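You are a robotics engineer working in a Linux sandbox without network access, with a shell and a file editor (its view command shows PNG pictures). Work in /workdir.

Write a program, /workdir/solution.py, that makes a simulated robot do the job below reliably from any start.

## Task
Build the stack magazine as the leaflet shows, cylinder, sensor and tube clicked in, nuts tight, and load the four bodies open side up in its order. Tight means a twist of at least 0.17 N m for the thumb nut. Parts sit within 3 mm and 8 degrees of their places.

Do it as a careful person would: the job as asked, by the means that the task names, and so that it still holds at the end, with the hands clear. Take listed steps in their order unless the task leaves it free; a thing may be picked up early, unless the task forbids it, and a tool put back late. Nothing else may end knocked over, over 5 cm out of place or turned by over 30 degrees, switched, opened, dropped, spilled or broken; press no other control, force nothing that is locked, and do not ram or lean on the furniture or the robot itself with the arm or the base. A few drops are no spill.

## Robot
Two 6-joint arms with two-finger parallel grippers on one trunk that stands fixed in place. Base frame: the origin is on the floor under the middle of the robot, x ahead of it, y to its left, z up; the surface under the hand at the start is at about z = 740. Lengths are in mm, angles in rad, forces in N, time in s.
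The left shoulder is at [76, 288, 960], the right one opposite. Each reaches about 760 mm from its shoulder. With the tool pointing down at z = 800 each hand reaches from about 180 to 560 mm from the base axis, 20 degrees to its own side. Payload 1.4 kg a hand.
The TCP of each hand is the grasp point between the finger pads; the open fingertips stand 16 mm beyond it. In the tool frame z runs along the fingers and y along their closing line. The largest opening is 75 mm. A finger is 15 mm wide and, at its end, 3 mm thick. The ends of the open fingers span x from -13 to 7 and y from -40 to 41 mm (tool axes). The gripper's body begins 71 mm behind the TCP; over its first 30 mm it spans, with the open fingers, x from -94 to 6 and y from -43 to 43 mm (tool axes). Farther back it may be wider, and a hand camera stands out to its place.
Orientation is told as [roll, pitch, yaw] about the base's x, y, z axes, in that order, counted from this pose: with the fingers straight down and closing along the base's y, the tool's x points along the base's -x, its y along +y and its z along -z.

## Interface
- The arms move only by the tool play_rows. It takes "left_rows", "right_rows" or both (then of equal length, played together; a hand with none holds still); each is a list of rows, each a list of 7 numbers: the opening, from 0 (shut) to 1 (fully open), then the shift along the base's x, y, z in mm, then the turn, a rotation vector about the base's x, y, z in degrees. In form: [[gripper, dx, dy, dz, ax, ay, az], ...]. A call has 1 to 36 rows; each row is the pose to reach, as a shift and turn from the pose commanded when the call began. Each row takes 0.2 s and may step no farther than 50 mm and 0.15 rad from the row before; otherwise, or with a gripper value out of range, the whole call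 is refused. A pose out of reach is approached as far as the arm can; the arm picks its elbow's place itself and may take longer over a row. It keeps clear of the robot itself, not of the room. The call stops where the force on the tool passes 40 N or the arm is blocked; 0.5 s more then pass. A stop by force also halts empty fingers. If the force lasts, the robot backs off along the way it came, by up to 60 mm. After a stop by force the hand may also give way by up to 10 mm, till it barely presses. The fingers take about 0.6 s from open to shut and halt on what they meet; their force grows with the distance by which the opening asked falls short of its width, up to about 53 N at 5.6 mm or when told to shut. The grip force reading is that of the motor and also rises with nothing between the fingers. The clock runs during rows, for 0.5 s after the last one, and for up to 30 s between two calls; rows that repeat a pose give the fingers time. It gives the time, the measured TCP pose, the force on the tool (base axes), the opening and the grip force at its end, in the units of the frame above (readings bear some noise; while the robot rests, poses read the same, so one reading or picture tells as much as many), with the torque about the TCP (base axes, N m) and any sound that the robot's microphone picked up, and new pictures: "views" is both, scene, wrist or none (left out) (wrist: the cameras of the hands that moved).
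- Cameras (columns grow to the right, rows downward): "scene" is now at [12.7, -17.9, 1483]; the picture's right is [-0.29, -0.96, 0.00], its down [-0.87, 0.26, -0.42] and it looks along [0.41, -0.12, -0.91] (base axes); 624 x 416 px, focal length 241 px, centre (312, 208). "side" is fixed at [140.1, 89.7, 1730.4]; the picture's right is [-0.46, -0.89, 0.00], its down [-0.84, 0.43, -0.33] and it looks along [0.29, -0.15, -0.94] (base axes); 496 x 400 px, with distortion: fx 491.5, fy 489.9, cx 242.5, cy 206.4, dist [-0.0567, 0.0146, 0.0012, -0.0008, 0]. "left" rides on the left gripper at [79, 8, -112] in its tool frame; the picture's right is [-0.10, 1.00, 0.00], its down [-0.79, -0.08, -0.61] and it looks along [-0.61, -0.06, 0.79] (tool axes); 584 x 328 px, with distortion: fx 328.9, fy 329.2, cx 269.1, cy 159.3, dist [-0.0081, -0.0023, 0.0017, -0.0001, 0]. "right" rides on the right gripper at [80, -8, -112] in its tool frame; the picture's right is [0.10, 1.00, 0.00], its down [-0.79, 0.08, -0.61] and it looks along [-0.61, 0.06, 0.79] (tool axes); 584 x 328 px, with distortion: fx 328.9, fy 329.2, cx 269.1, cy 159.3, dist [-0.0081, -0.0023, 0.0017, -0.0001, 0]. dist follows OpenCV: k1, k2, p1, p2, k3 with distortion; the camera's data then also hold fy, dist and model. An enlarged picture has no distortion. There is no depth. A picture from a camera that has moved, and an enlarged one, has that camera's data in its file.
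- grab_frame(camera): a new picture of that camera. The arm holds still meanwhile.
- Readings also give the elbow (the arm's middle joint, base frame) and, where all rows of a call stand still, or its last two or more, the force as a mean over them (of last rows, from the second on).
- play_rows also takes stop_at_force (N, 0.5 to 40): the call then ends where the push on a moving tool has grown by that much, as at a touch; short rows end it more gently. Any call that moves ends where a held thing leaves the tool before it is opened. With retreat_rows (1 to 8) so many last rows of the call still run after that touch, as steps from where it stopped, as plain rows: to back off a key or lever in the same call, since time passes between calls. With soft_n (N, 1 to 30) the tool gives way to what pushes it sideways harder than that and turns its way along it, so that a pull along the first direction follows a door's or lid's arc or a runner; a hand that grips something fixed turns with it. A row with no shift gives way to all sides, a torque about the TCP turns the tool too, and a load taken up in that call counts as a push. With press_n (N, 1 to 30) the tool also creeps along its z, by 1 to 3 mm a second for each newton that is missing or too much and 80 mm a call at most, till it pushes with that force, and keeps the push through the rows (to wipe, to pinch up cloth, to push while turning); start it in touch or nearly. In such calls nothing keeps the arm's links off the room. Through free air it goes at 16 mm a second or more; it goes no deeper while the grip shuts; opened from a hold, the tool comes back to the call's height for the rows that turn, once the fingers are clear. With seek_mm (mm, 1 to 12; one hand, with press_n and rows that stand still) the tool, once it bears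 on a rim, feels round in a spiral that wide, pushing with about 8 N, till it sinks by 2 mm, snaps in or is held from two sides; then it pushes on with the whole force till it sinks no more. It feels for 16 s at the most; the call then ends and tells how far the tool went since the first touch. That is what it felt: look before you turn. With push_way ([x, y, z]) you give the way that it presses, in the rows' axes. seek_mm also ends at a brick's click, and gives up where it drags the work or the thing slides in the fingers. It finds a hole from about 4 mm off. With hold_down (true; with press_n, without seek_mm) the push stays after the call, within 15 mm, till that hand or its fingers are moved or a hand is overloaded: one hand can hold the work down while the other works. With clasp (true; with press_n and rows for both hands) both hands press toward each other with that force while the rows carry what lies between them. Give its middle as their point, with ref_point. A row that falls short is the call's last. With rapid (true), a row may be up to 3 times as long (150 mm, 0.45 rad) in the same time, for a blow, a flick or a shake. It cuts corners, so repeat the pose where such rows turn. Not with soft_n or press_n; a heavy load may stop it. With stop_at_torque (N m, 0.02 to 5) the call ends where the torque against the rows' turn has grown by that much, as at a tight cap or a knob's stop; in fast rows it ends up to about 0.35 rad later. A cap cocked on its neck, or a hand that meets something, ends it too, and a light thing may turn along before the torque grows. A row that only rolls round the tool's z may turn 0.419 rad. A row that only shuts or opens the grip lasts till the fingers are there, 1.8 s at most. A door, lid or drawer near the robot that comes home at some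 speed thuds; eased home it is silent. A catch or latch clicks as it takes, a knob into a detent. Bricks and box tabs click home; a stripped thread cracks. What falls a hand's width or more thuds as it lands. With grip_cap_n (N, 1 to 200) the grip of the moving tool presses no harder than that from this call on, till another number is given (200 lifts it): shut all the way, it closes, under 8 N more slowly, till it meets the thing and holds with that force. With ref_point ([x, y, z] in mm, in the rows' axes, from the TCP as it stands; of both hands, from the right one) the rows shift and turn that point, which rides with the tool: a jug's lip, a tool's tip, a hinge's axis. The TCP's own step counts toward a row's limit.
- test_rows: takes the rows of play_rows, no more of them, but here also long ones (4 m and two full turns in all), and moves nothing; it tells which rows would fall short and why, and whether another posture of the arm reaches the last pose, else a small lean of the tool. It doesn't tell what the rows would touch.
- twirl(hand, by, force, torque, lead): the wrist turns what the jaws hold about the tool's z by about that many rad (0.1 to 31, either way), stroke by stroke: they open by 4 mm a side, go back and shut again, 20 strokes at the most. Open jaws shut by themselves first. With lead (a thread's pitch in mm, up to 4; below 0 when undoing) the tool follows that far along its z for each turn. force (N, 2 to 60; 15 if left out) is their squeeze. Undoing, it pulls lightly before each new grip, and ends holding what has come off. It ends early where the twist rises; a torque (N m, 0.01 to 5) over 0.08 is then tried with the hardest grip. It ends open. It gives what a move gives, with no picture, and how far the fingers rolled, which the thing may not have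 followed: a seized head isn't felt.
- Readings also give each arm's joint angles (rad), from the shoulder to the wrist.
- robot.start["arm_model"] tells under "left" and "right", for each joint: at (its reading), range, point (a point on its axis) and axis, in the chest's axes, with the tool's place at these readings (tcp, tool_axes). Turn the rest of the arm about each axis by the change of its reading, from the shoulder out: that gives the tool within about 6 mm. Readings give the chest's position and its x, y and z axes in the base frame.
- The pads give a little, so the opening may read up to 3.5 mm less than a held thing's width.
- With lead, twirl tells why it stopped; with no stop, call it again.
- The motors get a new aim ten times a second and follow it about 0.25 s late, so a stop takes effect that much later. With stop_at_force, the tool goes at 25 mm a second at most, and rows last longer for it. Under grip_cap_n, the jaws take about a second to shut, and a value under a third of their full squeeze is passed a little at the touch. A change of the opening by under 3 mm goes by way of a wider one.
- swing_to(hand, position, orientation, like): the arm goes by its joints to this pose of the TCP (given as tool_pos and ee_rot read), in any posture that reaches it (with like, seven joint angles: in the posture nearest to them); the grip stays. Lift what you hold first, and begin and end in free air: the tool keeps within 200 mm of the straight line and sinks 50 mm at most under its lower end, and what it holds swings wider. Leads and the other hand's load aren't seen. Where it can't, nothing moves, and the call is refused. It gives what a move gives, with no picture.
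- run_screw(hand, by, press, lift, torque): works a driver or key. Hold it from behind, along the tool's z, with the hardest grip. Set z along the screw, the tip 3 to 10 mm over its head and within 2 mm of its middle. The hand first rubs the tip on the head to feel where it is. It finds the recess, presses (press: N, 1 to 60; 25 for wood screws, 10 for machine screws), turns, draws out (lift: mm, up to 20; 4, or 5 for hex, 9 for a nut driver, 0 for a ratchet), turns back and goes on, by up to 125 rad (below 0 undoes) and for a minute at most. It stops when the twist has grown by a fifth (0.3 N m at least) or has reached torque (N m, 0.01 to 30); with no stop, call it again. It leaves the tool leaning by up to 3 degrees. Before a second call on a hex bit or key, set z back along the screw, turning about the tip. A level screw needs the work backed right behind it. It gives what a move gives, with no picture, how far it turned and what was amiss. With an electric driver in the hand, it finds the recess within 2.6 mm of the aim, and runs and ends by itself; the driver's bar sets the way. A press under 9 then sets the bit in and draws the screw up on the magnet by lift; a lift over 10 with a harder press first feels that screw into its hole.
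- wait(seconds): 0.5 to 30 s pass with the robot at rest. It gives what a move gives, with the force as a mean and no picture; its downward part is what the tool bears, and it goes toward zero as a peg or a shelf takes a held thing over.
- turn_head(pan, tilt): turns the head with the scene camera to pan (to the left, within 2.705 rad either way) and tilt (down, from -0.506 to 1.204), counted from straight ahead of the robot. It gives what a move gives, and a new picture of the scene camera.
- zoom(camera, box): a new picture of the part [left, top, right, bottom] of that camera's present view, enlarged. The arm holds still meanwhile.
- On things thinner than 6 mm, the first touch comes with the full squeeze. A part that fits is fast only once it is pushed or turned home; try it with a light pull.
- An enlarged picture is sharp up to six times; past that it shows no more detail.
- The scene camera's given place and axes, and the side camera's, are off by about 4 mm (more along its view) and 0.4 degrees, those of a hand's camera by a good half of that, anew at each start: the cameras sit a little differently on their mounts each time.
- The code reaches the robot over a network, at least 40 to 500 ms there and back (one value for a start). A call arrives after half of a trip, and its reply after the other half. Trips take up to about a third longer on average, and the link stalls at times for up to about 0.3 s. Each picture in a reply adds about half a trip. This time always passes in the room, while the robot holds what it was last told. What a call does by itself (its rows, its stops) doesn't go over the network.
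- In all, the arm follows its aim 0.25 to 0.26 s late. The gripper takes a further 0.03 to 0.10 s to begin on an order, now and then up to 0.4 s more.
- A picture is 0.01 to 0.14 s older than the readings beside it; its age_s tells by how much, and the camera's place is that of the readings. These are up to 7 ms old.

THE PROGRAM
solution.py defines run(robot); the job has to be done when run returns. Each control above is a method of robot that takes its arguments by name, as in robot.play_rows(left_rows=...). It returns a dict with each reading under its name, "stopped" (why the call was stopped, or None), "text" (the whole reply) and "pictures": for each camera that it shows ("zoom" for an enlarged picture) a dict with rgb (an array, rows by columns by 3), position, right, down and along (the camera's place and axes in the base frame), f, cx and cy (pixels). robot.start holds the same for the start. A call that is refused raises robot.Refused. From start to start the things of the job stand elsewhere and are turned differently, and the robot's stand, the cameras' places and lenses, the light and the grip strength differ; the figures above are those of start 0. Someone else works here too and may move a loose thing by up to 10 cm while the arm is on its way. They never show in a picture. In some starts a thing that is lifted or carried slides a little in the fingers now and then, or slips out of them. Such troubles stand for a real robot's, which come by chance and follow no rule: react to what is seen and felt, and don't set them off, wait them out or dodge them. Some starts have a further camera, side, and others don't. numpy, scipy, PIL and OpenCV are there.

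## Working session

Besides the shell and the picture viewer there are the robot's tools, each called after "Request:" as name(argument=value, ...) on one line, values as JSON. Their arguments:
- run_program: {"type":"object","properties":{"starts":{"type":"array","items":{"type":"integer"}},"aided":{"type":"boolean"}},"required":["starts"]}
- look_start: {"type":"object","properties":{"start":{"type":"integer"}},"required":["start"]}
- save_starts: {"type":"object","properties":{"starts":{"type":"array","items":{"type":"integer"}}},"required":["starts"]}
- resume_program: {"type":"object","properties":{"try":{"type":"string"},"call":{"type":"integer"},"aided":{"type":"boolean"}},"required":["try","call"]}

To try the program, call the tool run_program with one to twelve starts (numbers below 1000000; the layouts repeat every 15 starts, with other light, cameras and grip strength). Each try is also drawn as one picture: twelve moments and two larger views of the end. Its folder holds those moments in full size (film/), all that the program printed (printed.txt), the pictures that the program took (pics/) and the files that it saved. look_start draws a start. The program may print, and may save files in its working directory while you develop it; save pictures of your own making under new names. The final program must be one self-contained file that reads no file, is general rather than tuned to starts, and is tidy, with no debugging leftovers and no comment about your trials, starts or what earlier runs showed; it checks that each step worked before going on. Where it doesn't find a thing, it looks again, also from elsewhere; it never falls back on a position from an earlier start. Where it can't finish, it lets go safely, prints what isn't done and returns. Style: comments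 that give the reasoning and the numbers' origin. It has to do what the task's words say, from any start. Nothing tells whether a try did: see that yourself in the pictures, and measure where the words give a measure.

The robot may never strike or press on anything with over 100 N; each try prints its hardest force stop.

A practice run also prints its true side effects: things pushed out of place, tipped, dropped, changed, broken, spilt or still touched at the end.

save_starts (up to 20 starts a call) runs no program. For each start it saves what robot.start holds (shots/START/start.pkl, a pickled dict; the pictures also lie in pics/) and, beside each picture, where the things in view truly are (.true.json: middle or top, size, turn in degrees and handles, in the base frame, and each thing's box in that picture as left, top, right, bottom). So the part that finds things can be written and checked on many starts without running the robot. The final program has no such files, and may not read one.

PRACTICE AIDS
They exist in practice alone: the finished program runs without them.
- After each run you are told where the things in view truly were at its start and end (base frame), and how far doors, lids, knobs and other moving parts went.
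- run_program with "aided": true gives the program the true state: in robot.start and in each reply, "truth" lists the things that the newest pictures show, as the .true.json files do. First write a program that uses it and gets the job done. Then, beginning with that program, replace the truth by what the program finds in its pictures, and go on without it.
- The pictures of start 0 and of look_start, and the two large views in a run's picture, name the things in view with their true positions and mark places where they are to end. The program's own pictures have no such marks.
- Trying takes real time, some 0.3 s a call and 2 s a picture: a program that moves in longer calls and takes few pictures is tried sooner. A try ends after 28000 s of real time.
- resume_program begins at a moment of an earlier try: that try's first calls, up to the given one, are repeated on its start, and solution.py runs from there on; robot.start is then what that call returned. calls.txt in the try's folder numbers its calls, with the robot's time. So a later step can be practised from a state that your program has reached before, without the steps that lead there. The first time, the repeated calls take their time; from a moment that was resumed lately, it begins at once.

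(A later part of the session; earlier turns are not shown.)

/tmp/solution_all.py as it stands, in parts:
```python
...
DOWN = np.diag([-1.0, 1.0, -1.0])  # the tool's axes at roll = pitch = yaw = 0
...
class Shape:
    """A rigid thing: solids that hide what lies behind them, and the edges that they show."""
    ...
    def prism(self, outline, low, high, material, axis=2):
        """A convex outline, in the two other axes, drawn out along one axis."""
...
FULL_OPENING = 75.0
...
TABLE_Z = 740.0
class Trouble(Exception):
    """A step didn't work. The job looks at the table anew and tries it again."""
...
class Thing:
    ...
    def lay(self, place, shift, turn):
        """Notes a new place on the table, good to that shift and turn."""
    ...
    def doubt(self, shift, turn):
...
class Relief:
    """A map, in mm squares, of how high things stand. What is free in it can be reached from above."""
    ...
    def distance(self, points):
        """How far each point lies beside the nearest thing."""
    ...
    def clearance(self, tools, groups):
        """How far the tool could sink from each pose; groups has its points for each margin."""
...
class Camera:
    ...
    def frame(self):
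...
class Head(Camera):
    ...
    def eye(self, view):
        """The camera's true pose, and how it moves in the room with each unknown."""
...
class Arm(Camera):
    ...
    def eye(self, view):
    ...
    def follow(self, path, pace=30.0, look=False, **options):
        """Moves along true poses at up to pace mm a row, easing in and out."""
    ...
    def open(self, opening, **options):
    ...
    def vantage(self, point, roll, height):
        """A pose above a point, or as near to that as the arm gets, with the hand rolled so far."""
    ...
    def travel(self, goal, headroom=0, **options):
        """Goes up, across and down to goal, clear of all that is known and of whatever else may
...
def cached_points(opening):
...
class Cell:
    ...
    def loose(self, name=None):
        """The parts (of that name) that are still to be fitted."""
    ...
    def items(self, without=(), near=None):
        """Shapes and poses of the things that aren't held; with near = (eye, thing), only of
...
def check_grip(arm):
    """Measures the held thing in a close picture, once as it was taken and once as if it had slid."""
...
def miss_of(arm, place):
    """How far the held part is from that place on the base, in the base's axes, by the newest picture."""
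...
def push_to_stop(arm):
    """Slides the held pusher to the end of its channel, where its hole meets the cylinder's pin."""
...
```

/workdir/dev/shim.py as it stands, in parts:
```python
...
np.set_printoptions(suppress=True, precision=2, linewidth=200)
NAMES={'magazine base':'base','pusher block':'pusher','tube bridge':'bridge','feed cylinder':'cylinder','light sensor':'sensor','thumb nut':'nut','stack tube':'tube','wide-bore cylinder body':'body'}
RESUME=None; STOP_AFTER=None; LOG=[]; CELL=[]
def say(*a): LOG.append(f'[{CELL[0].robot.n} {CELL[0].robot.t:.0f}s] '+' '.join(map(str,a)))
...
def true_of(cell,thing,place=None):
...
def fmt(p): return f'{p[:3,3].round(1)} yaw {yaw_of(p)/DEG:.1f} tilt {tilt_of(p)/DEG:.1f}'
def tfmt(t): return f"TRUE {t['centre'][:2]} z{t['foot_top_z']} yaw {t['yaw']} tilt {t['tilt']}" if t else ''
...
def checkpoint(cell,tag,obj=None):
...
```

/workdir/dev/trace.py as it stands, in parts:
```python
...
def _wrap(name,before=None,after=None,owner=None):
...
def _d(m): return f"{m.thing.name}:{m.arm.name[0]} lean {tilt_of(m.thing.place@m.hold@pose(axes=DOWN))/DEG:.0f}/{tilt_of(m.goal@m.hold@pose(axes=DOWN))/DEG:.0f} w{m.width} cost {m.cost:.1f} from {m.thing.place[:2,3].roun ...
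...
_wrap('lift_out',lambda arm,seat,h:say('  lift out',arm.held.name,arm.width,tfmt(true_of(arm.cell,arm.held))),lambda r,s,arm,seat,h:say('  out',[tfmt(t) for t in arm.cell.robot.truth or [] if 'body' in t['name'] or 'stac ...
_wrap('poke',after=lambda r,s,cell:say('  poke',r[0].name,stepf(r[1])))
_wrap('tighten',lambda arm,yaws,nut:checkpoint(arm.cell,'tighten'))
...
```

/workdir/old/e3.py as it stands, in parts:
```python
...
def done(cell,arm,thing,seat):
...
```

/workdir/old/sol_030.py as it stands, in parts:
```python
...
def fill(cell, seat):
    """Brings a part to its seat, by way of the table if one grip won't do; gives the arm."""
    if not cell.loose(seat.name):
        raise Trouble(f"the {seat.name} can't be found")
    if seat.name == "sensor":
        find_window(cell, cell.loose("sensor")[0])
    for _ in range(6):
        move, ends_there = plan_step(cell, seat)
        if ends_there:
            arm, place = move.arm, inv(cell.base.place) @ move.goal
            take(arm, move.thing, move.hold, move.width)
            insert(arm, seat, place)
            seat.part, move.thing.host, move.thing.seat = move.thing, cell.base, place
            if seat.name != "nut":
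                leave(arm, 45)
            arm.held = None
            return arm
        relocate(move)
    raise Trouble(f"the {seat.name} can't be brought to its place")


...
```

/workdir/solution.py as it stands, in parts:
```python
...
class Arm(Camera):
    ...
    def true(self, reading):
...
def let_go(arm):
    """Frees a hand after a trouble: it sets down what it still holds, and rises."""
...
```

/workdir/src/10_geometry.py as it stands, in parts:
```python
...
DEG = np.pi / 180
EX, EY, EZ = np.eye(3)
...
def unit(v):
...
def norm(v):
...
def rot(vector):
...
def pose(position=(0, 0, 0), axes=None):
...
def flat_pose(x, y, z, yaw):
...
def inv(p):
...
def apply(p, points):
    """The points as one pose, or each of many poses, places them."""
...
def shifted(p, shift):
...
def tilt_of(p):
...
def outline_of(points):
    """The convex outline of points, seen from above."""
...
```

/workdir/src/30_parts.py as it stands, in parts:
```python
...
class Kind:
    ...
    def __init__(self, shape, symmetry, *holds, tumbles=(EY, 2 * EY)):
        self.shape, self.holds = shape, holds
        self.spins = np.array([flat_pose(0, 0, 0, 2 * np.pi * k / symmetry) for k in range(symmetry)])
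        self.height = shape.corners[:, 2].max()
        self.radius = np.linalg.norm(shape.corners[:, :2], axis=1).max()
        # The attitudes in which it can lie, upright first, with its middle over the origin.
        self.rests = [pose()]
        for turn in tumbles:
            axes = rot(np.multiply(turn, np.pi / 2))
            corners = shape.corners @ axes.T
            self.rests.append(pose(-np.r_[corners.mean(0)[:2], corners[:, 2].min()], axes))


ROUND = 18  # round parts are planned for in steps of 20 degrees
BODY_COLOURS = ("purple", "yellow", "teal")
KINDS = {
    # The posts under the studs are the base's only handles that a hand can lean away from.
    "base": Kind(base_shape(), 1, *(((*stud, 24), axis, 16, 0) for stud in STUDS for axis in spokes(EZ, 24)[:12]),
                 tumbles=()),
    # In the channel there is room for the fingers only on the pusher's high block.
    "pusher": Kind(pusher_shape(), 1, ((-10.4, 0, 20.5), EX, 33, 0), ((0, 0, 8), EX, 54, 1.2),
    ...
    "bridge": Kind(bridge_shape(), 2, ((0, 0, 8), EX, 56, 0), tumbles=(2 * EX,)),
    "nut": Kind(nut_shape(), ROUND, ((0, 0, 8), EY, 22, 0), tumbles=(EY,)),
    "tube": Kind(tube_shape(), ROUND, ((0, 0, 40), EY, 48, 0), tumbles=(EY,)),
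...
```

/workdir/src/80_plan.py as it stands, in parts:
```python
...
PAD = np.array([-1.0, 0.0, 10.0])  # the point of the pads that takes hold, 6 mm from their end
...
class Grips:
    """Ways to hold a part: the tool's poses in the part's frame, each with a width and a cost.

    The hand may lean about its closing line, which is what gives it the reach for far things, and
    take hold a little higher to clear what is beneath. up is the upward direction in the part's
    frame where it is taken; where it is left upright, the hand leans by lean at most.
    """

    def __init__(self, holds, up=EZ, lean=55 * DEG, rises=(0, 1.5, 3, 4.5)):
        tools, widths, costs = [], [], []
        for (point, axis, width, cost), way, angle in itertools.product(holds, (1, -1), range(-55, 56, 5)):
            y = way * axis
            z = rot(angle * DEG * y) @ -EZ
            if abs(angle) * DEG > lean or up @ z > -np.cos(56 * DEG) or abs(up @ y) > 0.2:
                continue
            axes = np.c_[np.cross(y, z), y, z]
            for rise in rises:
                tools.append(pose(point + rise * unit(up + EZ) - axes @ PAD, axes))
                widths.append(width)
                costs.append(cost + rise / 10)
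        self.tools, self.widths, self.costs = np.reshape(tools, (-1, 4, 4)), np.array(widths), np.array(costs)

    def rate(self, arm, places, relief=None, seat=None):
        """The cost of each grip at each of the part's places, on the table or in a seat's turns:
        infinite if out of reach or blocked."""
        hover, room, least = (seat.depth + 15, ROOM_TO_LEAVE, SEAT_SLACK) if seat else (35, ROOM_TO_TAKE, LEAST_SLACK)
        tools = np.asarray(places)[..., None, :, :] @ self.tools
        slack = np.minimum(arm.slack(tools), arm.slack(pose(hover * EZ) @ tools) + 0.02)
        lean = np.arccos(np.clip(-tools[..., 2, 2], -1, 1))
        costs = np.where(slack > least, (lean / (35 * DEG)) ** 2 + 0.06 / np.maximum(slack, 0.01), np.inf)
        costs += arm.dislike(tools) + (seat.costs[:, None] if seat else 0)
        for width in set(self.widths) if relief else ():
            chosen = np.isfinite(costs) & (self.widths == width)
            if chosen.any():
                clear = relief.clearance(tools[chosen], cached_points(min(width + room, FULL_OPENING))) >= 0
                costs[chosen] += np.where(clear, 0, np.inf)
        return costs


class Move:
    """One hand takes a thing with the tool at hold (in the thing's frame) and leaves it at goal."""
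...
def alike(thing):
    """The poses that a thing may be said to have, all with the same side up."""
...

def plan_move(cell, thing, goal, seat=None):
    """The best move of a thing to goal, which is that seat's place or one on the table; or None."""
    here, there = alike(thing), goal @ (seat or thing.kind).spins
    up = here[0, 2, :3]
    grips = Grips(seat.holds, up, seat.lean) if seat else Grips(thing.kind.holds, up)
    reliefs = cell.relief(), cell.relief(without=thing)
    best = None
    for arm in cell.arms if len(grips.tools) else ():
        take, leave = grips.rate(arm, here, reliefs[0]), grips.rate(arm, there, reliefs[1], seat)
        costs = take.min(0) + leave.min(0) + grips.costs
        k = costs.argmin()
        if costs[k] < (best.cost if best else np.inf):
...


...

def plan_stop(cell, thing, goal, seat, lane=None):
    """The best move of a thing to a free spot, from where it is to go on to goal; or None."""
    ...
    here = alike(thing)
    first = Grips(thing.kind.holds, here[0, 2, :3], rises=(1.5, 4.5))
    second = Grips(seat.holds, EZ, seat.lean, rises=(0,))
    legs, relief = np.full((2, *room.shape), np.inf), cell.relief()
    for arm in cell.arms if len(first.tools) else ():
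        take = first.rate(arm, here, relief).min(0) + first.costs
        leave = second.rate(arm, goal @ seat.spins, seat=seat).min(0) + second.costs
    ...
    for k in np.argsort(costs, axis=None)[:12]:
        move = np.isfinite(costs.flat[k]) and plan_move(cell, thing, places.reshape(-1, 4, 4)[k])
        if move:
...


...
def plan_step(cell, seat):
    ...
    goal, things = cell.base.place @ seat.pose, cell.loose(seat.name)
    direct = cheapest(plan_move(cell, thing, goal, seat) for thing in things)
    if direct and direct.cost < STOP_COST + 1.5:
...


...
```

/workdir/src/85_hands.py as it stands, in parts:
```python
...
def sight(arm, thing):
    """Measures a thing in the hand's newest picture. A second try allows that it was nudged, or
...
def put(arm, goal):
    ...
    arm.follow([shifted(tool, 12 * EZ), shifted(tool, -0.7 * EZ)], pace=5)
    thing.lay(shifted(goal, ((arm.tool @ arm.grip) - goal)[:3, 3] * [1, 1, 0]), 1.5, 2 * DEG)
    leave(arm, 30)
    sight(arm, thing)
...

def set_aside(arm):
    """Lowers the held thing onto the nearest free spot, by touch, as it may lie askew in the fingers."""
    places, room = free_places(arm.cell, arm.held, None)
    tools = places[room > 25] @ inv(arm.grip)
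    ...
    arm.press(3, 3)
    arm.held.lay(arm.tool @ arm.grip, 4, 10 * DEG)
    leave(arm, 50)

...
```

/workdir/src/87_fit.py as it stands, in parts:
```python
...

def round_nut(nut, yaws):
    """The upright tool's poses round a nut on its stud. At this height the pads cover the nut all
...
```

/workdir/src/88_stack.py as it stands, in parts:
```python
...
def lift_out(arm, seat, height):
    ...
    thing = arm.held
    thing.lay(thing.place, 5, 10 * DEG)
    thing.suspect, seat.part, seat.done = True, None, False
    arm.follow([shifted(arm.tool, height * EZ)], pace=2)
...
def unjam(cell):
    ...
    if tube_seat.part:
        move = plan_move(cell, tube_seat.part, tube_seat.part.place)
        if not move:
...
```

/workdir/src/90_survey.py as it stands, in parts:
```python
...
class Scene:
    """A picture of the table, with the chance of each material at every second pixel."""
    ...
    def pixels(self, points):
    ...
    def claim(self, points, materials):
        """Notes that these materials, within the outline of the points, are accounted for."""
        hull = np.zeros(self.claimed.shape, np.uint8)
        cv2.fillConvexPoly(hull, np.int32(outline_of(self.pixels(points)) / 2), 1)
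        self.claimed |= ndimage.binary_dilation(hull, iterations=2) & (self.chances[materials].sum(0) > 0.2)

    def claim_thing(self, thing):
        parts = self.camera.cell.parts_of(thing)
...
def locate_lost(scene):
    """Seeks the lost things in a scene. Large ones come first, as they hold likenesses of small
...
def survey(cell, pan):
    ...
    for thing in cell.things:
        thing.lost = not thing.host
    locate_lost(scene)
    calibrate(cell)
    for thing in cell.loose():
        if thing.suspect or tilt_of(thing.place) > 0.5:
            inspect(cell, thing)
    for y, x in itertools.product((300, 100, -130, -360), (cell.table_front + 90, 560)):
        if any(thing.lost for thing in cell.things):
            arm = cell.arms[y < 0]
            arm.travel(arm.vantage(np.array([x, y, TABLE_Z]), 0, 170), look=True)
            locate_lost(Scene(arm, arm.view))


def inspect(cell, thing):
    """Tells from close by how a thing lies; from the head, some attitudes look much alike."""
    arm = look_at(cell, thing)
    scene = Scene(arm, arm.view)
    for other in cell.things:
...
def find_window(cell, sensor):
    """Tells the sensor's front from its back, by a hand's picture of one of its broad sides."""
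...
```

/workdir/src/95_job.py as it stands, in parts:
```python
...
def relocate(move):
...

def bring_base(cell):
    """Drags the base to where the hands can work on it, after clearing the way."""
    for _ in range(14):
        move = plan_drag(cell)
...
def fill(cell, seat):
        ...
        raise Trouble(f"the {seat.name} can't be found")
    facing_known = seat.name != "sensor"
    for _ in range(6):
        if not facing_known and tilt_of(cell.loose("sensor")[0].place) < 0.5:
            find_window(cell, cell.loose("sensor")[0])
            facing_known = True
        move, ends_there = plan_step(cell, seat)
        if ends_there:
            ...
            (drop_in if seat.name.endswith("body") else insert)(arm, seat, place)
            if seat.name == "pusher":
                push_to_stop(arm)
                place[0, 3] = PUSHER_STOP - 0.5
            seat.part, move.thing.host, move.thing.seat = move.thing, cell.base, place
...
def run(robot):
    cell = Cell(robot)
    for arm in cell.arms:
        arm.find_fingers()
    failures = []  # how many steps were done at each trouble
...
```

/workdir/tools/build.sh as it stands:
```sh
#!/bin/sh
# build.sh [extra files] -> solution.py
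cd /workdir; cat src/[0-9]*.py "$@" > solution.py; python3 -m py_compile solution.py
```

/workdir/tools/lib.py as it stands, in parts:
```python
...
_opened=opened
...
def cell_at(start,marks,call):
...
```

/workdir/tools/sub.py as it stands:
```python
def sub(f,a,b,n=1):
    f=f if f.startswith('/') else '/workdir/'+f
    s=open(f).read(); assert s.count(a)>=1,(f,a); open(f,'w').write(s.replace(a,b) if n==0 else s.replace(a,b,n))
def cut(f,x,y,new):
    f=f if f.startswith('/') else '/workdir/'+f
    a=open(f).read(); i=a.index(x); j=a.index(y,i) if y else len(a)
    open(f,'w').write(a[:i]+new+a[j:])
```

```bash
cd /workdir; export OMP_NUM_THREADS=1; cp -r src /tmp/src_0200; cat > /tmp/ed.py <<'E'
exec(open('/workdir/tools/sub.py').read())
P='src/80_plan.py'
cut(P,'    The hand may lean about its closing line,','    def rate(self','''    The hand may lean about its closing line, which is what gives it the reach for far things, and
    take hold a little higher to clear what is beneath. up and after are the upward direction in the
    part's frame where it is taken and where it is left; there the hand leans by lean at most.
    """

    def __init__(self, holds, up=EZ, after=EZ, lean=55 * DEG, rises=(0, 1.5, 3, 4.5)):
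        tools, widths, costs = [], [], []
        rises = [(rise, 0) for rise in rises] if up @ after > 0.9 else list(itertools.product((0, 2, 4), repeat=2))
        for (point, axis, width, cost), way, angle in itertools.product(holds, (1, -1), range(-55, 56, 5)):
            y = way * axis
            z = rot(angle * DEG * y) @ -up
            if after @ z > -np.cos(lean + DEG) or max(abs(up @ y), abs(after @ y)) > 0.01:
                continue
            axes = np.c_[np.cross(y, z), y, z]
            for rise in rises:
                tools.append(pose(point + np.c_[up, after] @ rise - axes @ PAD, axes))
                widths.append(width)
                costs.append(cost + sum(rise) / 10)
        self.tools, self.widths, self.costs = np.reshape(tools, (-1, 4, 4)), np.array(widths), np.array(costs)

''')
cut(P,'def plan_move(cell, thing, goal, seat=None):','def plan_stop(','''def plan_move(cell, thing, there, seat=None):
    """The best move of a thing to one of the poses there, in that seat or on the table; or None."""
    here = alike(thing)
    grips = Grips(seat.holds, lean=seat.lean) if seat else Grips(thing.kind.holds, here[0, 2, :3], there[0, 2, :3])
    reliefs = cell.relief(), cell.relief(without=thing)
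    best = None
    for arm in cell.arms if len(grips.tools) else ():
        take = grips.rate(arm, here, reliefs[0])
        if np.isinf(take).all():
            continue
        leave = grips.rate(arm, there, reliefs[1], seat)
        costs = take.min(0) + leave.min(0) + grips.costs
        k = costs.argmin()
        if costs[k] < (best.cost if best else np.inf):
            spin = inv(thing.place) @ here[take[:, k].argmin()]
            best = Move(arm, thing, spin @ grips.tools[k], grips.widths[k],
                        there[leave[:, k].argmin()] @ inv(spin), costs[k])
    return best


def free_places(cell, thing, lane=None, rest=pose()):
    """Poses on the table in that attitude, by spot and turn, and how much room each leaves round the thing."""
    spots = itertools.product(np.arange(cell.table_front + 25, 570, 25), np.arange(-420, cell.wall - 100, 30))
    places = np.array([flat_pose(x, y, TABLE_Z, 0) for x, y in spots])[:, None] @ KINDS["nut"].spins @ rest
    rim = apply(places, thing.shape.corners[::3].tolist() + [(0, 0, 0)])
    ground = Shape(1000)
    if lane is not None:
        ground.prism(lane, TABLE_Z, TABLE_Z + 1, "table")
    room = Relief(cell.items([thing]) + cell.fixtures + [(ground, pose())]).distance(rim).min(-1)
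    room[rim[..., 0].min(-1) < cell.table_front + 15] = 0
    return places[room.max(1) > 20], room[room.max(1) > 20]


def plan_turn(cell, thing):
    """A move that tips a tumbled thing a quarter turn toward upright, or else takes it to where that can be done.

    Near the table the hand can lean by only about 40 degrees each way, so the thing may have to
    tip through the last 20 degrees by itself.
    """
    def places_for(axes):  # at some 16 of the roomier spots, well in from the table's edge
        places, room = free_places(cell, thing, rest=thing.kind.resting(axes))
        room = np.minimum(room.min(1), places[:, 0, 0, 3] - cell.table_front)
        places = places[room >= np.median(room)]
        return places[::len(places) // 16 + 1].reshape(-1, 4, 4)

    axes, bare, relief = thing.place[:3, :3], Relief([]), cell.relief(thing)
    stops = places_for(axes)
    costs = np.full(len(stops), np.inf)
    for short, axis in itertools.product(range(0, 21, 5), (EX, -EX, EY, -EY)):
        tipped = axes @ rot((90 - short) * DEG * axis)
        grips = Grips(thing.kind.holds, axes[2], tipped[2])
        if len(grips.tools) and tipped[2, 2] > axes[2, 2] + 0.5:
            goals = places_for(tipped)
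            move = plan_move(cell, thing, goals)
            if move:
                return move
            clear = bare.clearance(goals[0] @ grips.tools, cached_points(FULL_OPENING)) >= 0
            for arm in cell.arms if clear.any() else ():
                costs = np.minimum(costs, grips.rate(arm, stops, relief)[:, clear].min(1) + short / 10)
    move = np.isfinite(costs).any() and plan_move(cell, thing, stops[costs < costs.min() + 1.5])
    if not move:
        raise Trouble(f"no hand can turn the {thing.name} over")
    return move


''')
sub(P,'''    first = Grips(thing.kind.holds, here[0, 2, :3], rises=(1.5, 4.5))
    second = Grips(seat.holds, EZ, seat.lean, rises=(0,))
''','''    first, second = Grips(thing.kind.holds, rises=(1.5, 4.5)), Grips(seat.holds, lean=seat.lean, rises=(0,))
''')
sub(P,"    for arm in cell.arms if len(first.tools) else ():\n","    for arm in cell.arms:\n")
sub(P,"plan_move(cell, thing, places.reshape(-1, 4, 4)[k])","plan_move(cell, thing, places.reshape(-1, 4, 4)[k] @ thing.kind.spins)")
sub(P,"plan_move(cell, thing, goal, seat) for thing in things","plan_move(cell, thing, goal @ seat.spins, seat) for thing in things")
sub(P,'''        here = alike(thing)
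        grips = Grips(thing.kind.holds, here[0, 2, :3])
''','''        here, grips = alike(thing), Grips(thing.kind.holds)
''')
sub(P,"Grips(seat.holds, EZ, seat.lean, rises=(0,))","Grips(seat.holds, lean=seat.lean, rises=(0,))")
sub('src/88_stack.py',"plan_move(cell, tube_seat.part, tube_seat.part.place)","plan_move(cell, tube_seat.part, alike(tube_seat.part))")
sub('src/85_hands.py',"free_places(arm.cell, arm.held, None)","free_places(arm.cell, arm.held, rest=arm.held.kind.resting(arm.held.place[:3, :3]))")
cut('src/30_parts.py','        # The attitudes in which it can lie, upright first','ROUND = 18','''        # The attitudes in which it can lie, upright first.
        self.rests = [pose()] + [self.resting(rot(np.multiply(turn, np.pi / 2))) for turn in tumbles]

    def resting(self, axes):
        """Its pose with these axes, on the ground and with its middle over the origin."""
        corners = self.shape.corners @ axes.T
        if axes[2, 2] > 0.999:
            return pose(axes=axes)
        return pose(-np.r_[corners.mean(0)[:2], corners[:, 2].min()], axes)

    def landing(self, place):
        """The pose in which it comes to rest on the ground when it is let go at place, a little tipped."""
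        place = max(place @ self.spins, key=lambda place: np.abs(place[2, [0, 2]]).max())
        face = np.abs(place[2, :3]).argmax()
        normal = place[:3, face] * np.sign(place[2, face])
        axis = np.cross(normal, EZ)
        rest = self.resting(rot(axis / np.sinc(np.arcsin(norm(axis)) / np.pi)) @ place[:3, :3])
        return shifted(rest, (apply(place, self.shape.corners) - apply(rest, self.shape.corners)).mean(0) * [1, 1, 0])


''')
sub('src/30_parts.py','''((0, 0, 8), EY, 22, 0), tumbles=(EY,)),''','''((0, 0, 8), EY, 22, 0), ((0, 0, 4), EY, 22, 1), tumbles=(EY,)),''')
sub('src/85_hands.py','''    thing.lay(shifted(goal, ((arm.tool @ arm.grip) - goal)[:3, 3] * [1, 1, 0]), 1.5, 2 * DEG)
''','''    thing.lay(shifted(thing.kind.landing(arm.tool @ arm.grip), TABLE_Z * EZ), 1.5, 2 * DEG)
    if abs(goal[2, :3]).max() < 0.999:  # it tips onto its face, and a round thing may roll on
        thing.doubt(5, 5 * DEG)
''')
sub('src/85_hands.py','''    arm.held.lay(arm.tool @ arm.grip, 4, 10 * DEG)
''','''    arm.held.lay(shifted(arm.held.kind.landing(arm.tool @ arm.grip), TABLE_Z * EZ), 4, 10 * DEG)
''')
sub('src/88_stack.py','''    thing.lay(thing.place, 5, 10 * DEG)
''','''    thing.lay(shifted(thing.kind.landing(thing.place), TABLE_Z * EZ), 5, 10 * DEG)
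''')
J='src/95_job.py'
sub(J,'''def bring_base(cell):''','''def stand_up(cell, thing):
    """Turns a thing that has tumbled the right way up again."""
    for _ in range(6):
        if tilt_of(thing.place) < 0.5:
            return
        relocate(plan_turn(cell, thing))
    raise Trouble(f"the {thing.name} doesn't get upright")


def bring_base(cell):''')
sub(J,'''    facing_known = seat.name != "sensor"
    for _ in range(6):
        if not facing_known and tilt_of(cell.loose("sensor")[0].place) < 0.5:
            find_window(cell, cell.loose("sensor")[0])
            facing_known = True
        move''','''    if seat.name == "sensor":
        find_window(cell, cell.loose("sensor")[0])
    for _ in range(6):
        move''')
sub(J,'''            if seat.name == "pusher":
                push_to_stop(arm)
''','''            if seat.name == "nut" and miss_of(arm, place)[2] < -3.7:
                # Its faces look alike, but upside down it slides past the start of the thread.
                arm.follow([shifted(arm.tool, 25 * EZ)], pace=3)
                set_aside(arm)
                sight(arm, move.thing)
                move.thing.rest = move.thing.rest @ pose(move.thing.kind.height * EZ, rot(np.pi * EY))
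                stand_up(cell, move.thing)
                continue
            if seat.name == "pusher":
                push_to_stop(arm)
''')
sub(J,'''    bring_base(cell)
    for seat in cell.seats:
''','''    for thing in cell.loose():
        stand_up(cell, thing)
    bring_base(cell)
    for seat in cell.seats:
''')
S='src/90_survey.py'
sub(S,'''        hull = np.zeros(self.claimed.shape, np.uint8)
        cv2.fillConvexPoly(hull, np.int32(outline_of(self.pixels(points)) / 2), 1)
''','''        hull = np.zeros(self.claimed.shape, np.uint8)
        points = points[unit(points - self.eye[:3, 3]) @ self.eye[:3, 2] > 0.3]  # not beside or behind the camera
        if len(points) > 2:
            cv2.fillConvexPoly(hull, np.int32(outline_of(self.pixels(points)) / 2), 1)
''')
cut(S,'''    for thing in cell.loose():
        if thing.suspect''','def inspect(cell','''    for y, x in itertools.product((300, 100, -130, -360), (cell.table_front + 90, 560)):
        if any(thing.lost for thing in cell.things):
            arm = cell.arms[y < 0]
            arm.travel(arm.vantage(np.array([x, y, TABLE_Z]), 0, 170), look=True)
            locate_lost(Scene(arm, arm.view))
    for thing in cell.loose():
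        if thing.suspect or tilt_of(thing.place) > 0.5:
            inspect(cell, thing)


''')
E
python3 /tmp/ed.py; sed -n '/^def inspect/,/^def calibrate/p' src/90_survey.py; sed -n 1,120p src/10_geometry.py | grep -A6 "^def outline_of\|^def rot\b\|^def rot(\|^def tilt_of"; grep -h "at \[" runs/045*/trace.txt | wc -l; grep -h -B3 "nut arm" runs/045*/trace.txt runs/039*/trace.txt | grep " at " | sed 's/.*at//' | cut -c1-20 | tr '\n' ' '
```

```text
def inspect(cell, thing):
    """Tells from close by how a thing lies; from the head, some attitudes look much alike."""
    arm = look_at(cell, thing)
    scene = Scene(arm, arm.view)
    for other in cell.things:
        if other is not thing and not (other.lost or other.host):
            scene.claim_thing(other)
    locate(scene, thing, [search(scene, thing, rest) for rest in thing.kind.rests])
    thing.suspect = thing.lost


def calibrate(cell):
def rot(vector):
    return cv2.Rodrigues(np.array(vector, float))[0]


def rotvec(matrix):
    return Rotation.from_matrix(matrix[:3, :3]).as_rotvec()

--
def tilt_of(p):
    return float(np.arccos(np.clip(p[2, 2], -1, 1)))


def step_pose(step):
    """The pose of a small step: a shift and a rotation vector."""
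    return pose(step[:3], rot(step[3:]))
--
def outline_of(points):
    """The convex outline of points, seen from above."""
    return cv2.convexHull(np.float32(points[:, :2]))[:, 0]


def beside(outline, points):
    """How far the nearest of the points lies outside a convex outline; below zero it is inside."""
115
 [-0.7  0.2  0.2] [0  [-0.3  0.3 -0.2] [0  [0.1 0.8 1.7] [ 0.2  [-1.   1.1 -0.2] [   [ 0.1 -0.3  0. ] [0  [0.1 0.1 1.2] [ 0.1  [-0.1  0.7  1.4] [   [-0.5 -0.   1.3] [-  [-0.3  0.4  1.3] [   [-1.1 -1.9  2.3] [-  [-0.3  1.2  2.6] [   [-1.  -1.2  0.5] [   [0.  0.2 0.9] [ 0.   [ 0.2  0.6 -0.4] [-  [-0.4 -0.3  1.6] [-  [ 0.9 -0.2  0.7] [-  [-0.1  0.7  1.3] [0  [-0.1 -0.8  0.7] [-  [-1.1  0.7  1.4] [0  [-0.2 -0.9  2. ] [-  [-1.1  1.1 -1.6] [-  [-0.1  0.1  2.1] [0  [ 0.4 -0.2 -0.1] [   [-0.6  0.5 -5.3] [   [-1.  -0.4  0.7] [-  [-1.3 -0.1  1. ] [-  [0.3 0.4 1.6] [ 0.1  [0.9 1.2 2.6] [ 0.2  [-0.6  0.6  1.5] [   [-1.1 -0.7  1.6] [-  [-0.6  0.1  0.4] [   [ 0.6 -0.8  0.1] [-  [-0.8 -0.2  1.4] [-  [ 0.6  0.2 -0.2] [0  [-0.2  0.1  0.8] [   [-0.1 -1.1  0.9] [-  [-0.2 -0.2  1.4] [   [-0.7 -0.6  1.4] [-  [-0.6 -0.3  1.2] [-  [-0.1 -0.1  1. ] [   [-0.3  0.6 -0.1] [-  [-0.1 -0.5  1.8] [-  [-0.3 -0.9  1.2] [-  [-1.5  0.   1.6] [  
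```

```bash
cd /workdir; export OMP_NUM_THREADS=1; cat > /tmp/ed.py <<'E'
exec(open('/workdir/tools/sub.py').read())
J='src/95_job.py'
cut(J,'''            if seat.name == "nut" and miss_of''','''            if seat.name == "pusher":''','''            if seat.name == "nut" and upside_down(arm, place):
                flip_nut(arm)
                continue
''')
sub(J,'''def bring_base(cell):''','''def flip_nut(arm):
    """Takes a nut that has proved to be upside down off its stud, and turns it over on the table."""
    nut = arm.held
    arm.follow([shifted(arm.tool, 25 * EZ)], pace=3)
    set_aside(arm)
    sight(arm, nut)
    nut.rest = nut.rest @ nut.kind.resting(rot(np.pi * EY))
    stand_up(arm.cell, nut)


def bring_base(cell):''')
sub('src/87_fit.py','''def round_nut(nut, yaws):''','''def upside_down(arm, place):
    """Tells if the nut that has just been put on its stud is the wrong way up, as after a fall.
    Its faces look alike, but then it slides past the start of the thread, 6 mm down to the bridge."""
    arm.frame()
    if miss_of(arm, place)[2] > -3.5:
        return False
    check_grip(arm)  # it may only have slid in the fingers
    return miss_of(arm, place)[2] < -3.5


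def round_nut(nut, yaws):''')
E
python3 /tmp/ed.py; cat > /tmp/a.py <<'E'
exec(open('/workdir/tools/lib.py').read())
import time
rng=np.random.default_rng(int(sys.argv[1]))
for d in sys.argv[1:]:
    start,log,marks=_opened('045_start'+d)
    call=[k for k,v in marks.items() if v[0]=='plan pusher'][0]
    cell=cell_at(start,marks,call)
    for name,turn in (('nut',2*EY),('purple body',2*EY),('teal body',EY),('sensor',EX),('sensor',-EY),('tube',EY),('cylinder',EX),('pusher',2*EX),('bridge',2*EX)):
        t=cell.loose(name)[0]; old=t.place
        t.lay(flat_pose(*old[:3,3],rng.uniform(0,6.28))@t.kind.resting(rot(turn*np.pi/2)),1,0.01); s=f'{d} {name} {old[:2,3].round()}'; t0=time.time()
        try:
            for k in range(6):
                if tilt_of(t.place)<0.5: break
                m=plan_turn(cell,t)
                s+=f" | {m.arm.name[0]} {tilt_of(t.place@m.hold@pose(axes=DOWN))/DEG:.0f}/{tilt_of(m.goal@m.hold@pose(axes=DOWN))/DEG:.0f} ->{tilt_of(m.goal)/DEG:.0f} c{m.cost:.1f}"
                t.lay(shifted(t.kind.landing(m.goal),TABLE_Z*EZ),1,0.01)
        except Trouble as e: s+=' '+str(e)
        print(s,f'{time.time()-t0:.0f}s',flush=True); t.lay(old,1,0.01)
E
(timeout 500 python3 /tmp/a.py 71 > /tmp/o1 2>&1 &  timeout 500 python3 /tmp/a.py 72 > /tmp/o2 2>&1; wait); cat /tmp/o1 /tmp/o2
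```

```text
71 nut [ 615. -109.] | r 45/35 ->100 c4.2 | r 25/25 ->90 c1.2 | r 50/35 ->5 c4.2 34s
71 purple body [ 340. -421.] | r 50/40 ->90 c5.2 | r 40/50 ->0 c3.9 3s
71 teal body [516. -74.] | r 50/40 ->0 c4.0 1s
71 sensor [562. 279.] | l 40/40 ->10 c3.5 3s
71 sensor [562. 279.] | l 40/40 ->10 c3.7 3s
71 tube [ 463. -319.] | r 15/55 ->20 c3.6 6s
71 cylinder [617. 365.] no hand can turn the cylinder over 12s
71 pusher [340. 269.] | r 45/45 ->90 c4.8 | r 35/50 ->5 c4.6 9s
71 bridge [416. 360.] | l 20/55 ->105 c3.4 | l 30/30 ->90 c2.3 | r 55/35 ->0 c4.1 12s
72 nut [ 365. -293.] | r 45/35 ->100 c4.3 | r 50/35 ->5 c4.2 19s
72 purple body [ 433. -195.] | r 50/40 ->90 c5.3 | r 50/40 ->0 c4.1 3s
72 teal body [ 499. -296.] | r 45/40 ->5 c4.1 3s
72 sensor [298. -66.] | r 35/40 ->15 c3.0 5s
72 sensor [298. -66.] | l 30/40 ->20 c3.0 6s
72 tube [ 582. -178.] no hand can turn the tube over 4s
72 cylinder [ 472. -420.] | r 45/40 ->5 c7.7 3s
72 pusher [425. 244.] | l 45/45 ->90 c4.7 | l 0/0 ->90 c1.2 | l 30/50 ->10 c4.2 16s
72 bridge [321. 301.] | l 25/55 ->100 c3.6 | l 30/30 ->90 c2.1 | l 30/30 ->90 c2.1 | r 55/35 ->0 c4.5 17s
```

```bash
cd /workdir; export OMP_NUM_THREADS=1; cat > /tmp/ed.py <<'E'
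exec(open('/workdir/tools/sub.py').read())
sub('src/90_survey.py','''        thing.lost = not thing.host
''','''        thing.lost = not thing.host
        thing.suspect = any(twin.suspect and not twin.host for twin in cell.things if twin.name == thing.name)
''')
sub('dev/trace.py',"_wrap('poke',","_wrap('plan_turn',lambda cell,t:checkpoint(cell,'turn'),lambda r,s,cell,t:say('-- turn',_d(r),'tilt',round(tilt_of(t.place)/DEG),'->',round(tilt_of(r.goal)/DEG),tfmt(true_of(cell,t))))\n_wrap('put',lambda arm,g:arm.held,lambda r,t,arm,g:say('  put',fmt(t.place),tfmt(true_of(arm.cell,t))))\n_wrap('poke',")
E
python3 /tmp/ed.py; python3 - <<'E'
import json,glob
out={}
for n in range(15):
    f=sorted(glob.glob(f'/workdir/shots/{n}/pics/*scene*.true.json'))[0]
    j=json.load(open(f)); j=j if isinstance(j,list) else j.get('things',j)
    out[n]=[t['centre'][:2] for t in j if t['name']=='magazine base'][0]
open('/workdir/dev/tumble.py','w').write(f'BASES={out!r}\n'+'''
JOBS={7:[('nut',2),('sensor',1)],8:[('teal body',1),('tube',1)],9:[('yellow body',2),('cylinder',1)],10:[('nut',2),('purple body',1)],11:[('sensor',1),('pusher',2)],12:[('tube',1),('nut',1)],
      13:[('purple body',2),('bridge',2)],14:[('nut',2),('yellow body',1)],0:[('sensor',1),('teal body',2)],1:[('pusher',1),('purple body',1)],2:[('tube',1),('cylinder',1)],3:[('nut',1),('sensor',1)]}
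def tip(cell,thing):
    axes=thing.place[:3,:3]
    for short,axis in itertools.product(range(0,21,5),(EX,-EX,EY,-EY)):
        tipped=axes@rot((90-short)*DEG*axis)
        if len(Grips(thing.kind.holds,axes[2],tipped[2]).tools) and tipped[2,2]<axes[2,2]-0.5:
            places,room=free_places(cell,thing,rest=thing.kind.resting(tipped))
            room=np.minimum(room.min(1),places[:,0,0,3]-cell.table_front); places=places[room>=np.median(room)]
            move=plan_move(cell,thing,places[::len(places)//16+1].reshape(-1,4,4))
            if move: say('-- TIP',_d(move)); relocate(move); return
    say('-- no tip',thing.name)
_bb=bring_base
def bring_base(cell):
    _bb(cell)
    if hasattr(bring_base,'done'): return
    bring_base.done=1
    b=[t['centre'][:2] for t in cell.robot.start['truth'] if t['name']=='magazine base'][0]
    for name,n in JOBS.get(min(BASES,key=lambda k:norm(np.subtract(BASES[k],b))),[]):
        t=min(cell.loose(name),key=lambda t:t.place[0,3])
        try:
            for _ in range(n): tip(cell,t)
        except Trouble:
            for arm in cell.arms: let_go(arm)
        t.suspect=True
    raise Trouble('tumbled on purpose')
''')
print(out)
E
tools/build.sh dev/shim.py dev/tumble.py dev/trace.py; python3 -c "import ast;ast.parse(open('/workdir/solution.py').read())"; python3 -m pyflakes solution.py 2>/dev/null | head
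```

```text
{0: [515.0, 23.0], 1: [501.0, 109.0], 2: [476.0, -64.0], 3: [558.0, 58.0], 4: [571.0, -11.0], 5: [515.0, 18.0], 6: [608.0, -7.0], 7: [472.0, -5.0], 8: [531.0, -1.0], 9: [633.0, 49.0], 10: [505.0, 43.0], 11: [576.0, 112.0], 12: [483.0, 30.0], 13: [575.0, 40.0], 14: [468.0, 61.0]}
```

```bash
cd /workdir; export OMP_NUM_THREADS=1; sed -i "s/    _bb(cell)\n//" dev/tumble.py; python3 - <<'E'
s=open('/workdir/dev/tumble.py').read()
s=s.replace("    _bb(cell)\n    if hasattr(bring_base,'done'): return\n","    if hasattr(bring_base,'done'):\n        if SHORT: raise Enough\n        return _bb(cell)\n    if not SHORT: _bb(cell)\n")+"SHORT=True\n"
open('/workdir/dev/tumble.py','w').write(s)
E
tools/build.sh dev/shim.py dev/tumble.py dev/trace.py
```

```text
(no output)
```

Request:
run_program(starts=[7,8,9,11,12,13], aided=true)

```text
start 7: the program ran to its end; ended at 276 s after 70 calls; force stops 0; side effects: none; picture: runs/051_start7/film.png
truly, at the start (base frame, mm): magazine base middle [472.0, -5.0, 771.0], turned -84.0 degrees; pusher block middle [337.0, 282.0, 751.0], turned 82.0 degrees; tube bridge middle [281.0, 45.0, 747.0], turned -49.0 degrees; wide-bore cylinder body middle [422.0, -245.0, 752.0], turned 74.0 degrees; wide-bore cylinder body middle [532.0, -193.0, 752.0], turned 179.0 degrees; wide-bore cylinder body middle [447.0, -178.0, 752.0], turned -72.0 degrees; wide-bore cylinder body middle [650.0, -271.0, 752.0], turned -1.0 degrees; feed cylinder middle [401.0, 197.0, 756.0], turned 84.0 degrees; light sensor middle [313.0, 196.0, 761.0], turned -105.0 degrees; thumb nut middle [566.0, -360.0, 746.0], turned 115.0 degrees; thumb nut middle [347.0, -146.0, 746.0], turned -7.0 degrees; stack tube middle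 [270.0, -157.0, 782.0], turned 9.0 degrees; magazine leaflet middle [709.0, 17.0, 873.0], turned -92.0 degrees
truly, at the end (base frame, mm): magazine base middle [472.0, -5.0, 771.0], turned -84.0 degrees; pusher block middle [337.0, 282.0, 751.0], turned 82.0 degrees; tube bridge middle [281.0, 45.0, 747.0], turned -49.0 degrees; wide-bore cylinder body middle [422.0, -245.0, 752.0], turned 74.0 degrees; wide-bore cylinder body middle [532.0, -193.0, 752.0], turned 179.0 degrees; wide-bore cylinder body middle [447.0, -178.0, 752.0], turned -72.0 degrees; wide-bore cylinder body middle [650.0, -271.0, 752.0], turned -1.0 degrees; feed cylinder middle [401.0, 197.0, 756.0], turned 84.0 degrees; light sensor middle [552.0, 265.0, 761.0], turned -106.0 degrees; thumb nut middle [566.0, -360.0, 746.0], turned 115.0 degrees; thumb nut middle [347.0, -146.0, 746.0], turned -7.0 degrees; stack tube middle [270.0, -157.0, 782.0], turned 9.0 degrees; magazine leaflet middle [709.0, 17.0, 873.0], turned -92.0 degrees
Trouble: tumbled on purpose.
calls 70 t 275.8

start 8: the program ran to its end; ended at 360 s after 121 calls; force stops 0; side effects: none; picture: runs/051_start8/film.png
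truly, at the start (base frame, mm): magazine base middle [531.0, -1.0, 771.0], turned -96.0 degrees; pusher block middle [555.0, 301.0, 751.0], turned 76.0 degrees; tube bridge middle [378.0, 60.0, 747.0], turned -6.0 degrees; wide-bore cylinder body middle [546.0, -245.0, 752.0], turned -42.0 degrees; wide-bore cylinder body middle [353.0, -229.0, 752.0], turned -151.0 degrees; wide-bore cylinder body middle [587.0, -354.0, 752.0], turned 146.0 degrees; wide-bore cylinder body middle [440.0, -381.0, 752.0], turned -162.0 degrees; feed cylinder middle [407.0, 188.0, 756.0], turned 19.0 degrees; light sensor middle [296.0, 232.0, 761.0], turned -31.0 degrees; thumb nut middle [275.0, 9.0, 746.0], turned -63.0 degrees; thumb nut middle [360.0, -409.0, 746.0], turned 133.0 degrees; stack tube middle [455.0, -224.0, 782.0], turned 7.0 degrees
truly, at the end (base frame, mm): magazine base middle [531.0, -1.0, 771.0], turned -96.0 degrees; pusher block middle [555.0, 301.0, 751.0], turned 76.0 degrees; tube bridge middle [378.0, 60.0, 747.0], turned -6.0 degrees; wide-bore cylinder body middle [546.0, -245.0, 752.0], turned -42.0 degrees; wide-bore cylinder body middle [353.0, -229.0, 752.0], turned -151.0 degrees; wide-bore cylinder body middle [436.0, -211.0, 752.0], turned -123.0 degrees; wide-bore cylinder body middle [457.0, -302.0, 752.0], turned -163.0 degrees; feed cylinder middle [407.0, 188.0, 756.0], turned 19.0 degrees; light sensor middle [296.0, 232.0, 761.0], turned -31.0 degrees; thumb nut middle [275.0, 9.0, 746.0], turned -63.0 degrees; thumb nut middle [360.0, -409.0, 746.0], turned 133.0 degrees; stack tube middle [540.0, -360.0, 782.0], turned 98.0 degrees; magazine leaflet middle [766.0, -82.0, 873.0], turned -100.0 degrees
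Trouble: tumbled on purpose.
Trouble: the right arm was held up (short of its goal).
Trouble: the right arm was held up (short of its goal).
calls 121 t 359.9

start 9: the program ran to its end; ended at 184 s after 51 calls; force stops 0; side effects: none; picture: runs/051_start9/film.png
truly, at the start (base frame, mm): magazine base middle [633.0, 49.0, 771.0], turned -85.0 degrees; pusher block middle [480.0, 141.0, 751.0], turned -119.0 degrees; tube bridge middle [432.0, 22.0, 747.0], turned -134.0 degrees; wide-bore cylinder body middle [514.0, -218.0, 752.0], turned -138.0 degrees; wide-bore cylinder body middle [677.0, -159.0, 752.0], turned 76.0 degrees; wide-bore cylinder body middle [417.0, -124.0, 752.0], turned -90.0 degrees; wide-bore cylinder body middle [443.0, -351.0, 752.0], turned 81.0 degrees; feed cylinder middle [626.0, 265.0, 756.0], turned -9.0 degrees; light sensor middle [541.0, 245.0, 761.0], turned 28.0 degrees; thumb nut middle [381.0, -219.0, 746.0], turned -29.0 degrees; thumb nut middle [472.0, -156.0, 746.0], turned -3.0 degrees; stack tube middle [592.0, -146.0, 782.0], turned 140.0 degrees
truly, at the end (base frame, mm): magazine base middle [633.0, 49.0, 771.0], turned -85.0 degrees; pusher block middle [480.0, 141.0, 751.0], turned -119.0 degrees; tube bridge middle [432.0, 22.0, 747.0], turned -134.0 degrees; wide-bore cylinder body middle [514.0, -218.0, 752.0], turned -138.0 degrees; wide-bore cylinder body middle [677.0, -159.0, 752.0], turned 76.0 degrees; wide-bore cylinder body middle [417.0, -124.0, 752.0], turned -90.0 degrees; wide-bore cylinder body middle [443.0, -351.0, 752.0], turned 81.0 degrees; feed cylinder middle [415.0, 273.0, 787.0], turned 71.0 degrees; light sensor middle [541.0, 245.0, 761.0], turned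 28.0 degrees; thumb nut middle [381.0, -219.0, 746.0], turned -29.0 degrees; thumb nut middle [472.0, -156.0, 746.0], turned -3.0 degrees; stack tube middle [592.0, -146.0, 782.0], turned 140.0 degrees; magazine leaflet middle [860.0, -24.0, 873.0], turned -93.0 degrees
Trouble: tumbled on purpose.
calls 51 t 183.5

start 11: the program ran to its end; ended at 258 s after 78 calls; force stops 0; side effects: none; picture: runs/051_start11/film.png
truly, at the start (base frame, mm): magazine base middle [576.0, 112.0, 771.0], turned 89.0 degrees; pusher block middle [433.0, 271.0, 751.0], turned -25.0 degrees; tube bridge middle [402.0, 169.0, 747.0], turned 73.0 degrees; wide-bore cylinder body middle [439.0, 31.0, 752.0], turned 3.0 degrees; wide-bore cylinder body middle [432.0, -57.0, 752.0], turned -60.0 degrees; wide-bore cylinder body middle [515.0, -72.0, 752.0], turned -75.0 degrees; wide-bore cylinder body middle [348.0, -129.0, 752.0], turned 114.0 degrees; feed cylinder middle [616.0, 367.0, 756.0], turned 6.0 degrees; light sensor middle [561.0, 282.0, 761.0], turned -176.0 degrees; thumb nut middle [457.0, -260.0, 746.0], turned 172.0 degrees; thumb nut middle [614.0, -106.0, 746.0], turned 93.0 degrees; stack tube middle [463.0, -316.0, 782.0], turned 79.0 degrees
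truly, at the end (base frame, mm): magazine base middle [576.0, 112.0, 771.0], turned 89.0 degrees; pusher block middle [487.0, 360.0, 751.0], turned -26.0 degrees; tube bridge middle [402.0, 169.0, 747.0], turned 73.0 degrees; wide-bore cylinder body middle [439.0, 31.0, 752.0], turned 3.0 degrees; wide-bore cylinder body middle [432.0, -57.0, 752.0], turned -60.0 degrees; wide-bore cylinder body middle [515.0, -72.0, 752.0], turned -75.0 degrees; wide-bore cylinder body middle [348.0, -129.0, 752.0], turned 114.0 degrees; feed cylinder middle [616.0, 367.0, 756.0], turned 6.0 degrees; light sensor middle [335.0, 75.0, 752.0], turned 60.0 degrees; thumb nut middle [457.0, -260.0, 746.0], turned 172.0 degrees; thumb nut middle [614.0, -106.0, 746.0], turned 93.0 degrees; stack tube middle [463.0, -316.0, 782.0], turned 79.0 degrees
Trouble: tumbled on purpose.
calls 78 t 257.9

start 12: the program ran to its end; ended at 151 s after 47 calls; force stops 0; side effects: none; picture: runs/051_start12/film.png
truly, at the start (base frame, mm): magazine base middle [483.0, 30.0, 771.0], turned -85.0 degrees; pusher block middle [423.0, 243.0, 751.0], turned 59.0 degrees; tube bridge middle [338.0, 41.0, 747.0], turned -1.0 degrees; wide-bore cylinder body middle [431.0, -196.0, 752.0], turned -133.0 degrees; wide-bore cylinder body middle [383.0, -368.0, 752.0], turned -110.0 degrees; wide-bore cylinder body middle [497.0, -297.0, 752.0], turned -51.0 degrees; wide-bore cylinder body middle [347.0, -207.0, 752.0], turned 20.0 degrees; feed cylinder middle [597.0, -8.0, 756.0], turned -87.0 degrees; light sensor middle [297.0, -66.0, 761.0], turned 60.0 degrees; thumb nut middle [270.0, 43.0, 746.0], turned 175.0 degrees; thumb nut middle [363.0, -293.0, 746.0], turned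 -108.0 degrees; stack tube middle [580.0, -178.0, 782.0], turned -159.0 degrees
truly, at the end (base frame, mm): magazine base middle [483.0, 30.0, 771.0], turned -85.0 degrees; pusher block middle [423.0, 243.0, 751.0], turned 59.0 degrees; tube bridge middle [338.0, 41.0, 747.0], turned -1.0 degrees; wide-bore cylinder body middle [431.0, -196.0, 752.0], turned -133.0 degrees; wide-bore cylinder body middle [383.0, -370.0, 752.0], turned -110.0 degrees; wide-bore cylinder body middle [497.0, -297.0, 752.0], turned -51.0 degrees; wide-bore cylinder body middle [347.0, -207.0, 752.0], turned 20.0 degrees; feed cylinder middle [597.0, -8.0, 756.0], turned -87.0 degrees; light sensor middle [297.0, -66.0, 761.0], turned 60.0 degrees; thumb nut middle [270.0, 43.0, 746.0], turned 175.0 degrees; thumb nut middle [363.0, -293.0, 746.0], turned -108.0 degrees; stack tube middle [466.0, -354.0, 782.0], turned -75.0 degrees
Trouble: the right arm was held up (short of its goal).
calls 47 t 150.7

start 13: the program ran to its end; ended at 487 s after 153 calls; force stops 0; side effects: none; picture: runs/051_start13/film.png
truly, at the start (base frame, mm): magazine base middle [575.0, 40.0, 771.0], turned 95.0 degrees; pusher block middle [372.0, 194.0, 751.0], turned 26.0 degrees; tube bridge middle [359.0, 57.0, 747.0], turned 11.0 degrees; wide-bore cylinder body middle [650.0, -253.0, 752.0], turned 105.0 degrees; wide-bore cylinder body middle [355.0, -243.0, 752.0], turned 176.0 degrees; wide-bore cylinder body middle [388.0, -312.0, 752.0], turned -61.0 degrees; wide-bore cylinder body middle [566.0, -208.0, 752.0], turned -11.0 degrees; feed cylinder middle [442.0, 174.0, 756.0], turned -95.0 degrees; light sensor middle [450.0, -87.0, 761.0], turned -177.0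 degrees; thumb nut middle [451.0, -253.0, 746.0], turned 40.0 degrees; thumb nut middle [444.0, 38.0, 746.0], turned -43.0 degrees; stack tube middle [381.0, -124.0, 782.0], turned -101.0 degrees
truly, at the end (base frame, mm): magazine base middle [575.0, 40.0, 771.0], turned 95.0 degrees; pusher block middle [372.0, 194.0, 751.0], turned 26.0 degrees; tube bridge middle [507.0, -106.0, 756.0], turned -176.0 degrees; wide-bore cylinder body middle [650.0, -253.0, 752.0], turned 105.0 degrees; wide-bore cylinder body middle [355.0, -243.0, 752.0], turned 176.0 degrees; wide-bore cylinder body middle [378.0, -307.0, 752.0], turned -66.0 degrees; wide-bore cylinder body middle [547.0, -321.0, 752.0], turned 8.0 degrees; feed cylinder middle [442.0, 174.0, 756.0], turned -95.0 degrees; light sensor middle [448.0, -83.0, 761.0], turned -178.0 degrees; thumb nut middle [451.0, -253.0, 746.0], turned 40.0 degrees; thumb nut middle [444.0, 38.0, 746.0], turned -43.0 degrees; stack tube middle [381.0, -124.0, 782.0], turned -101.0 degrees; magazine leaflet middle [812.0, 16.0, 873.0], turned -94.0 degrees
Trouble: tumbled on purpose.
Trouble: the bridge isn't where it was expected.
Trouble: the bridge isn't where it was expected.
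calls 153 t 487.0
```

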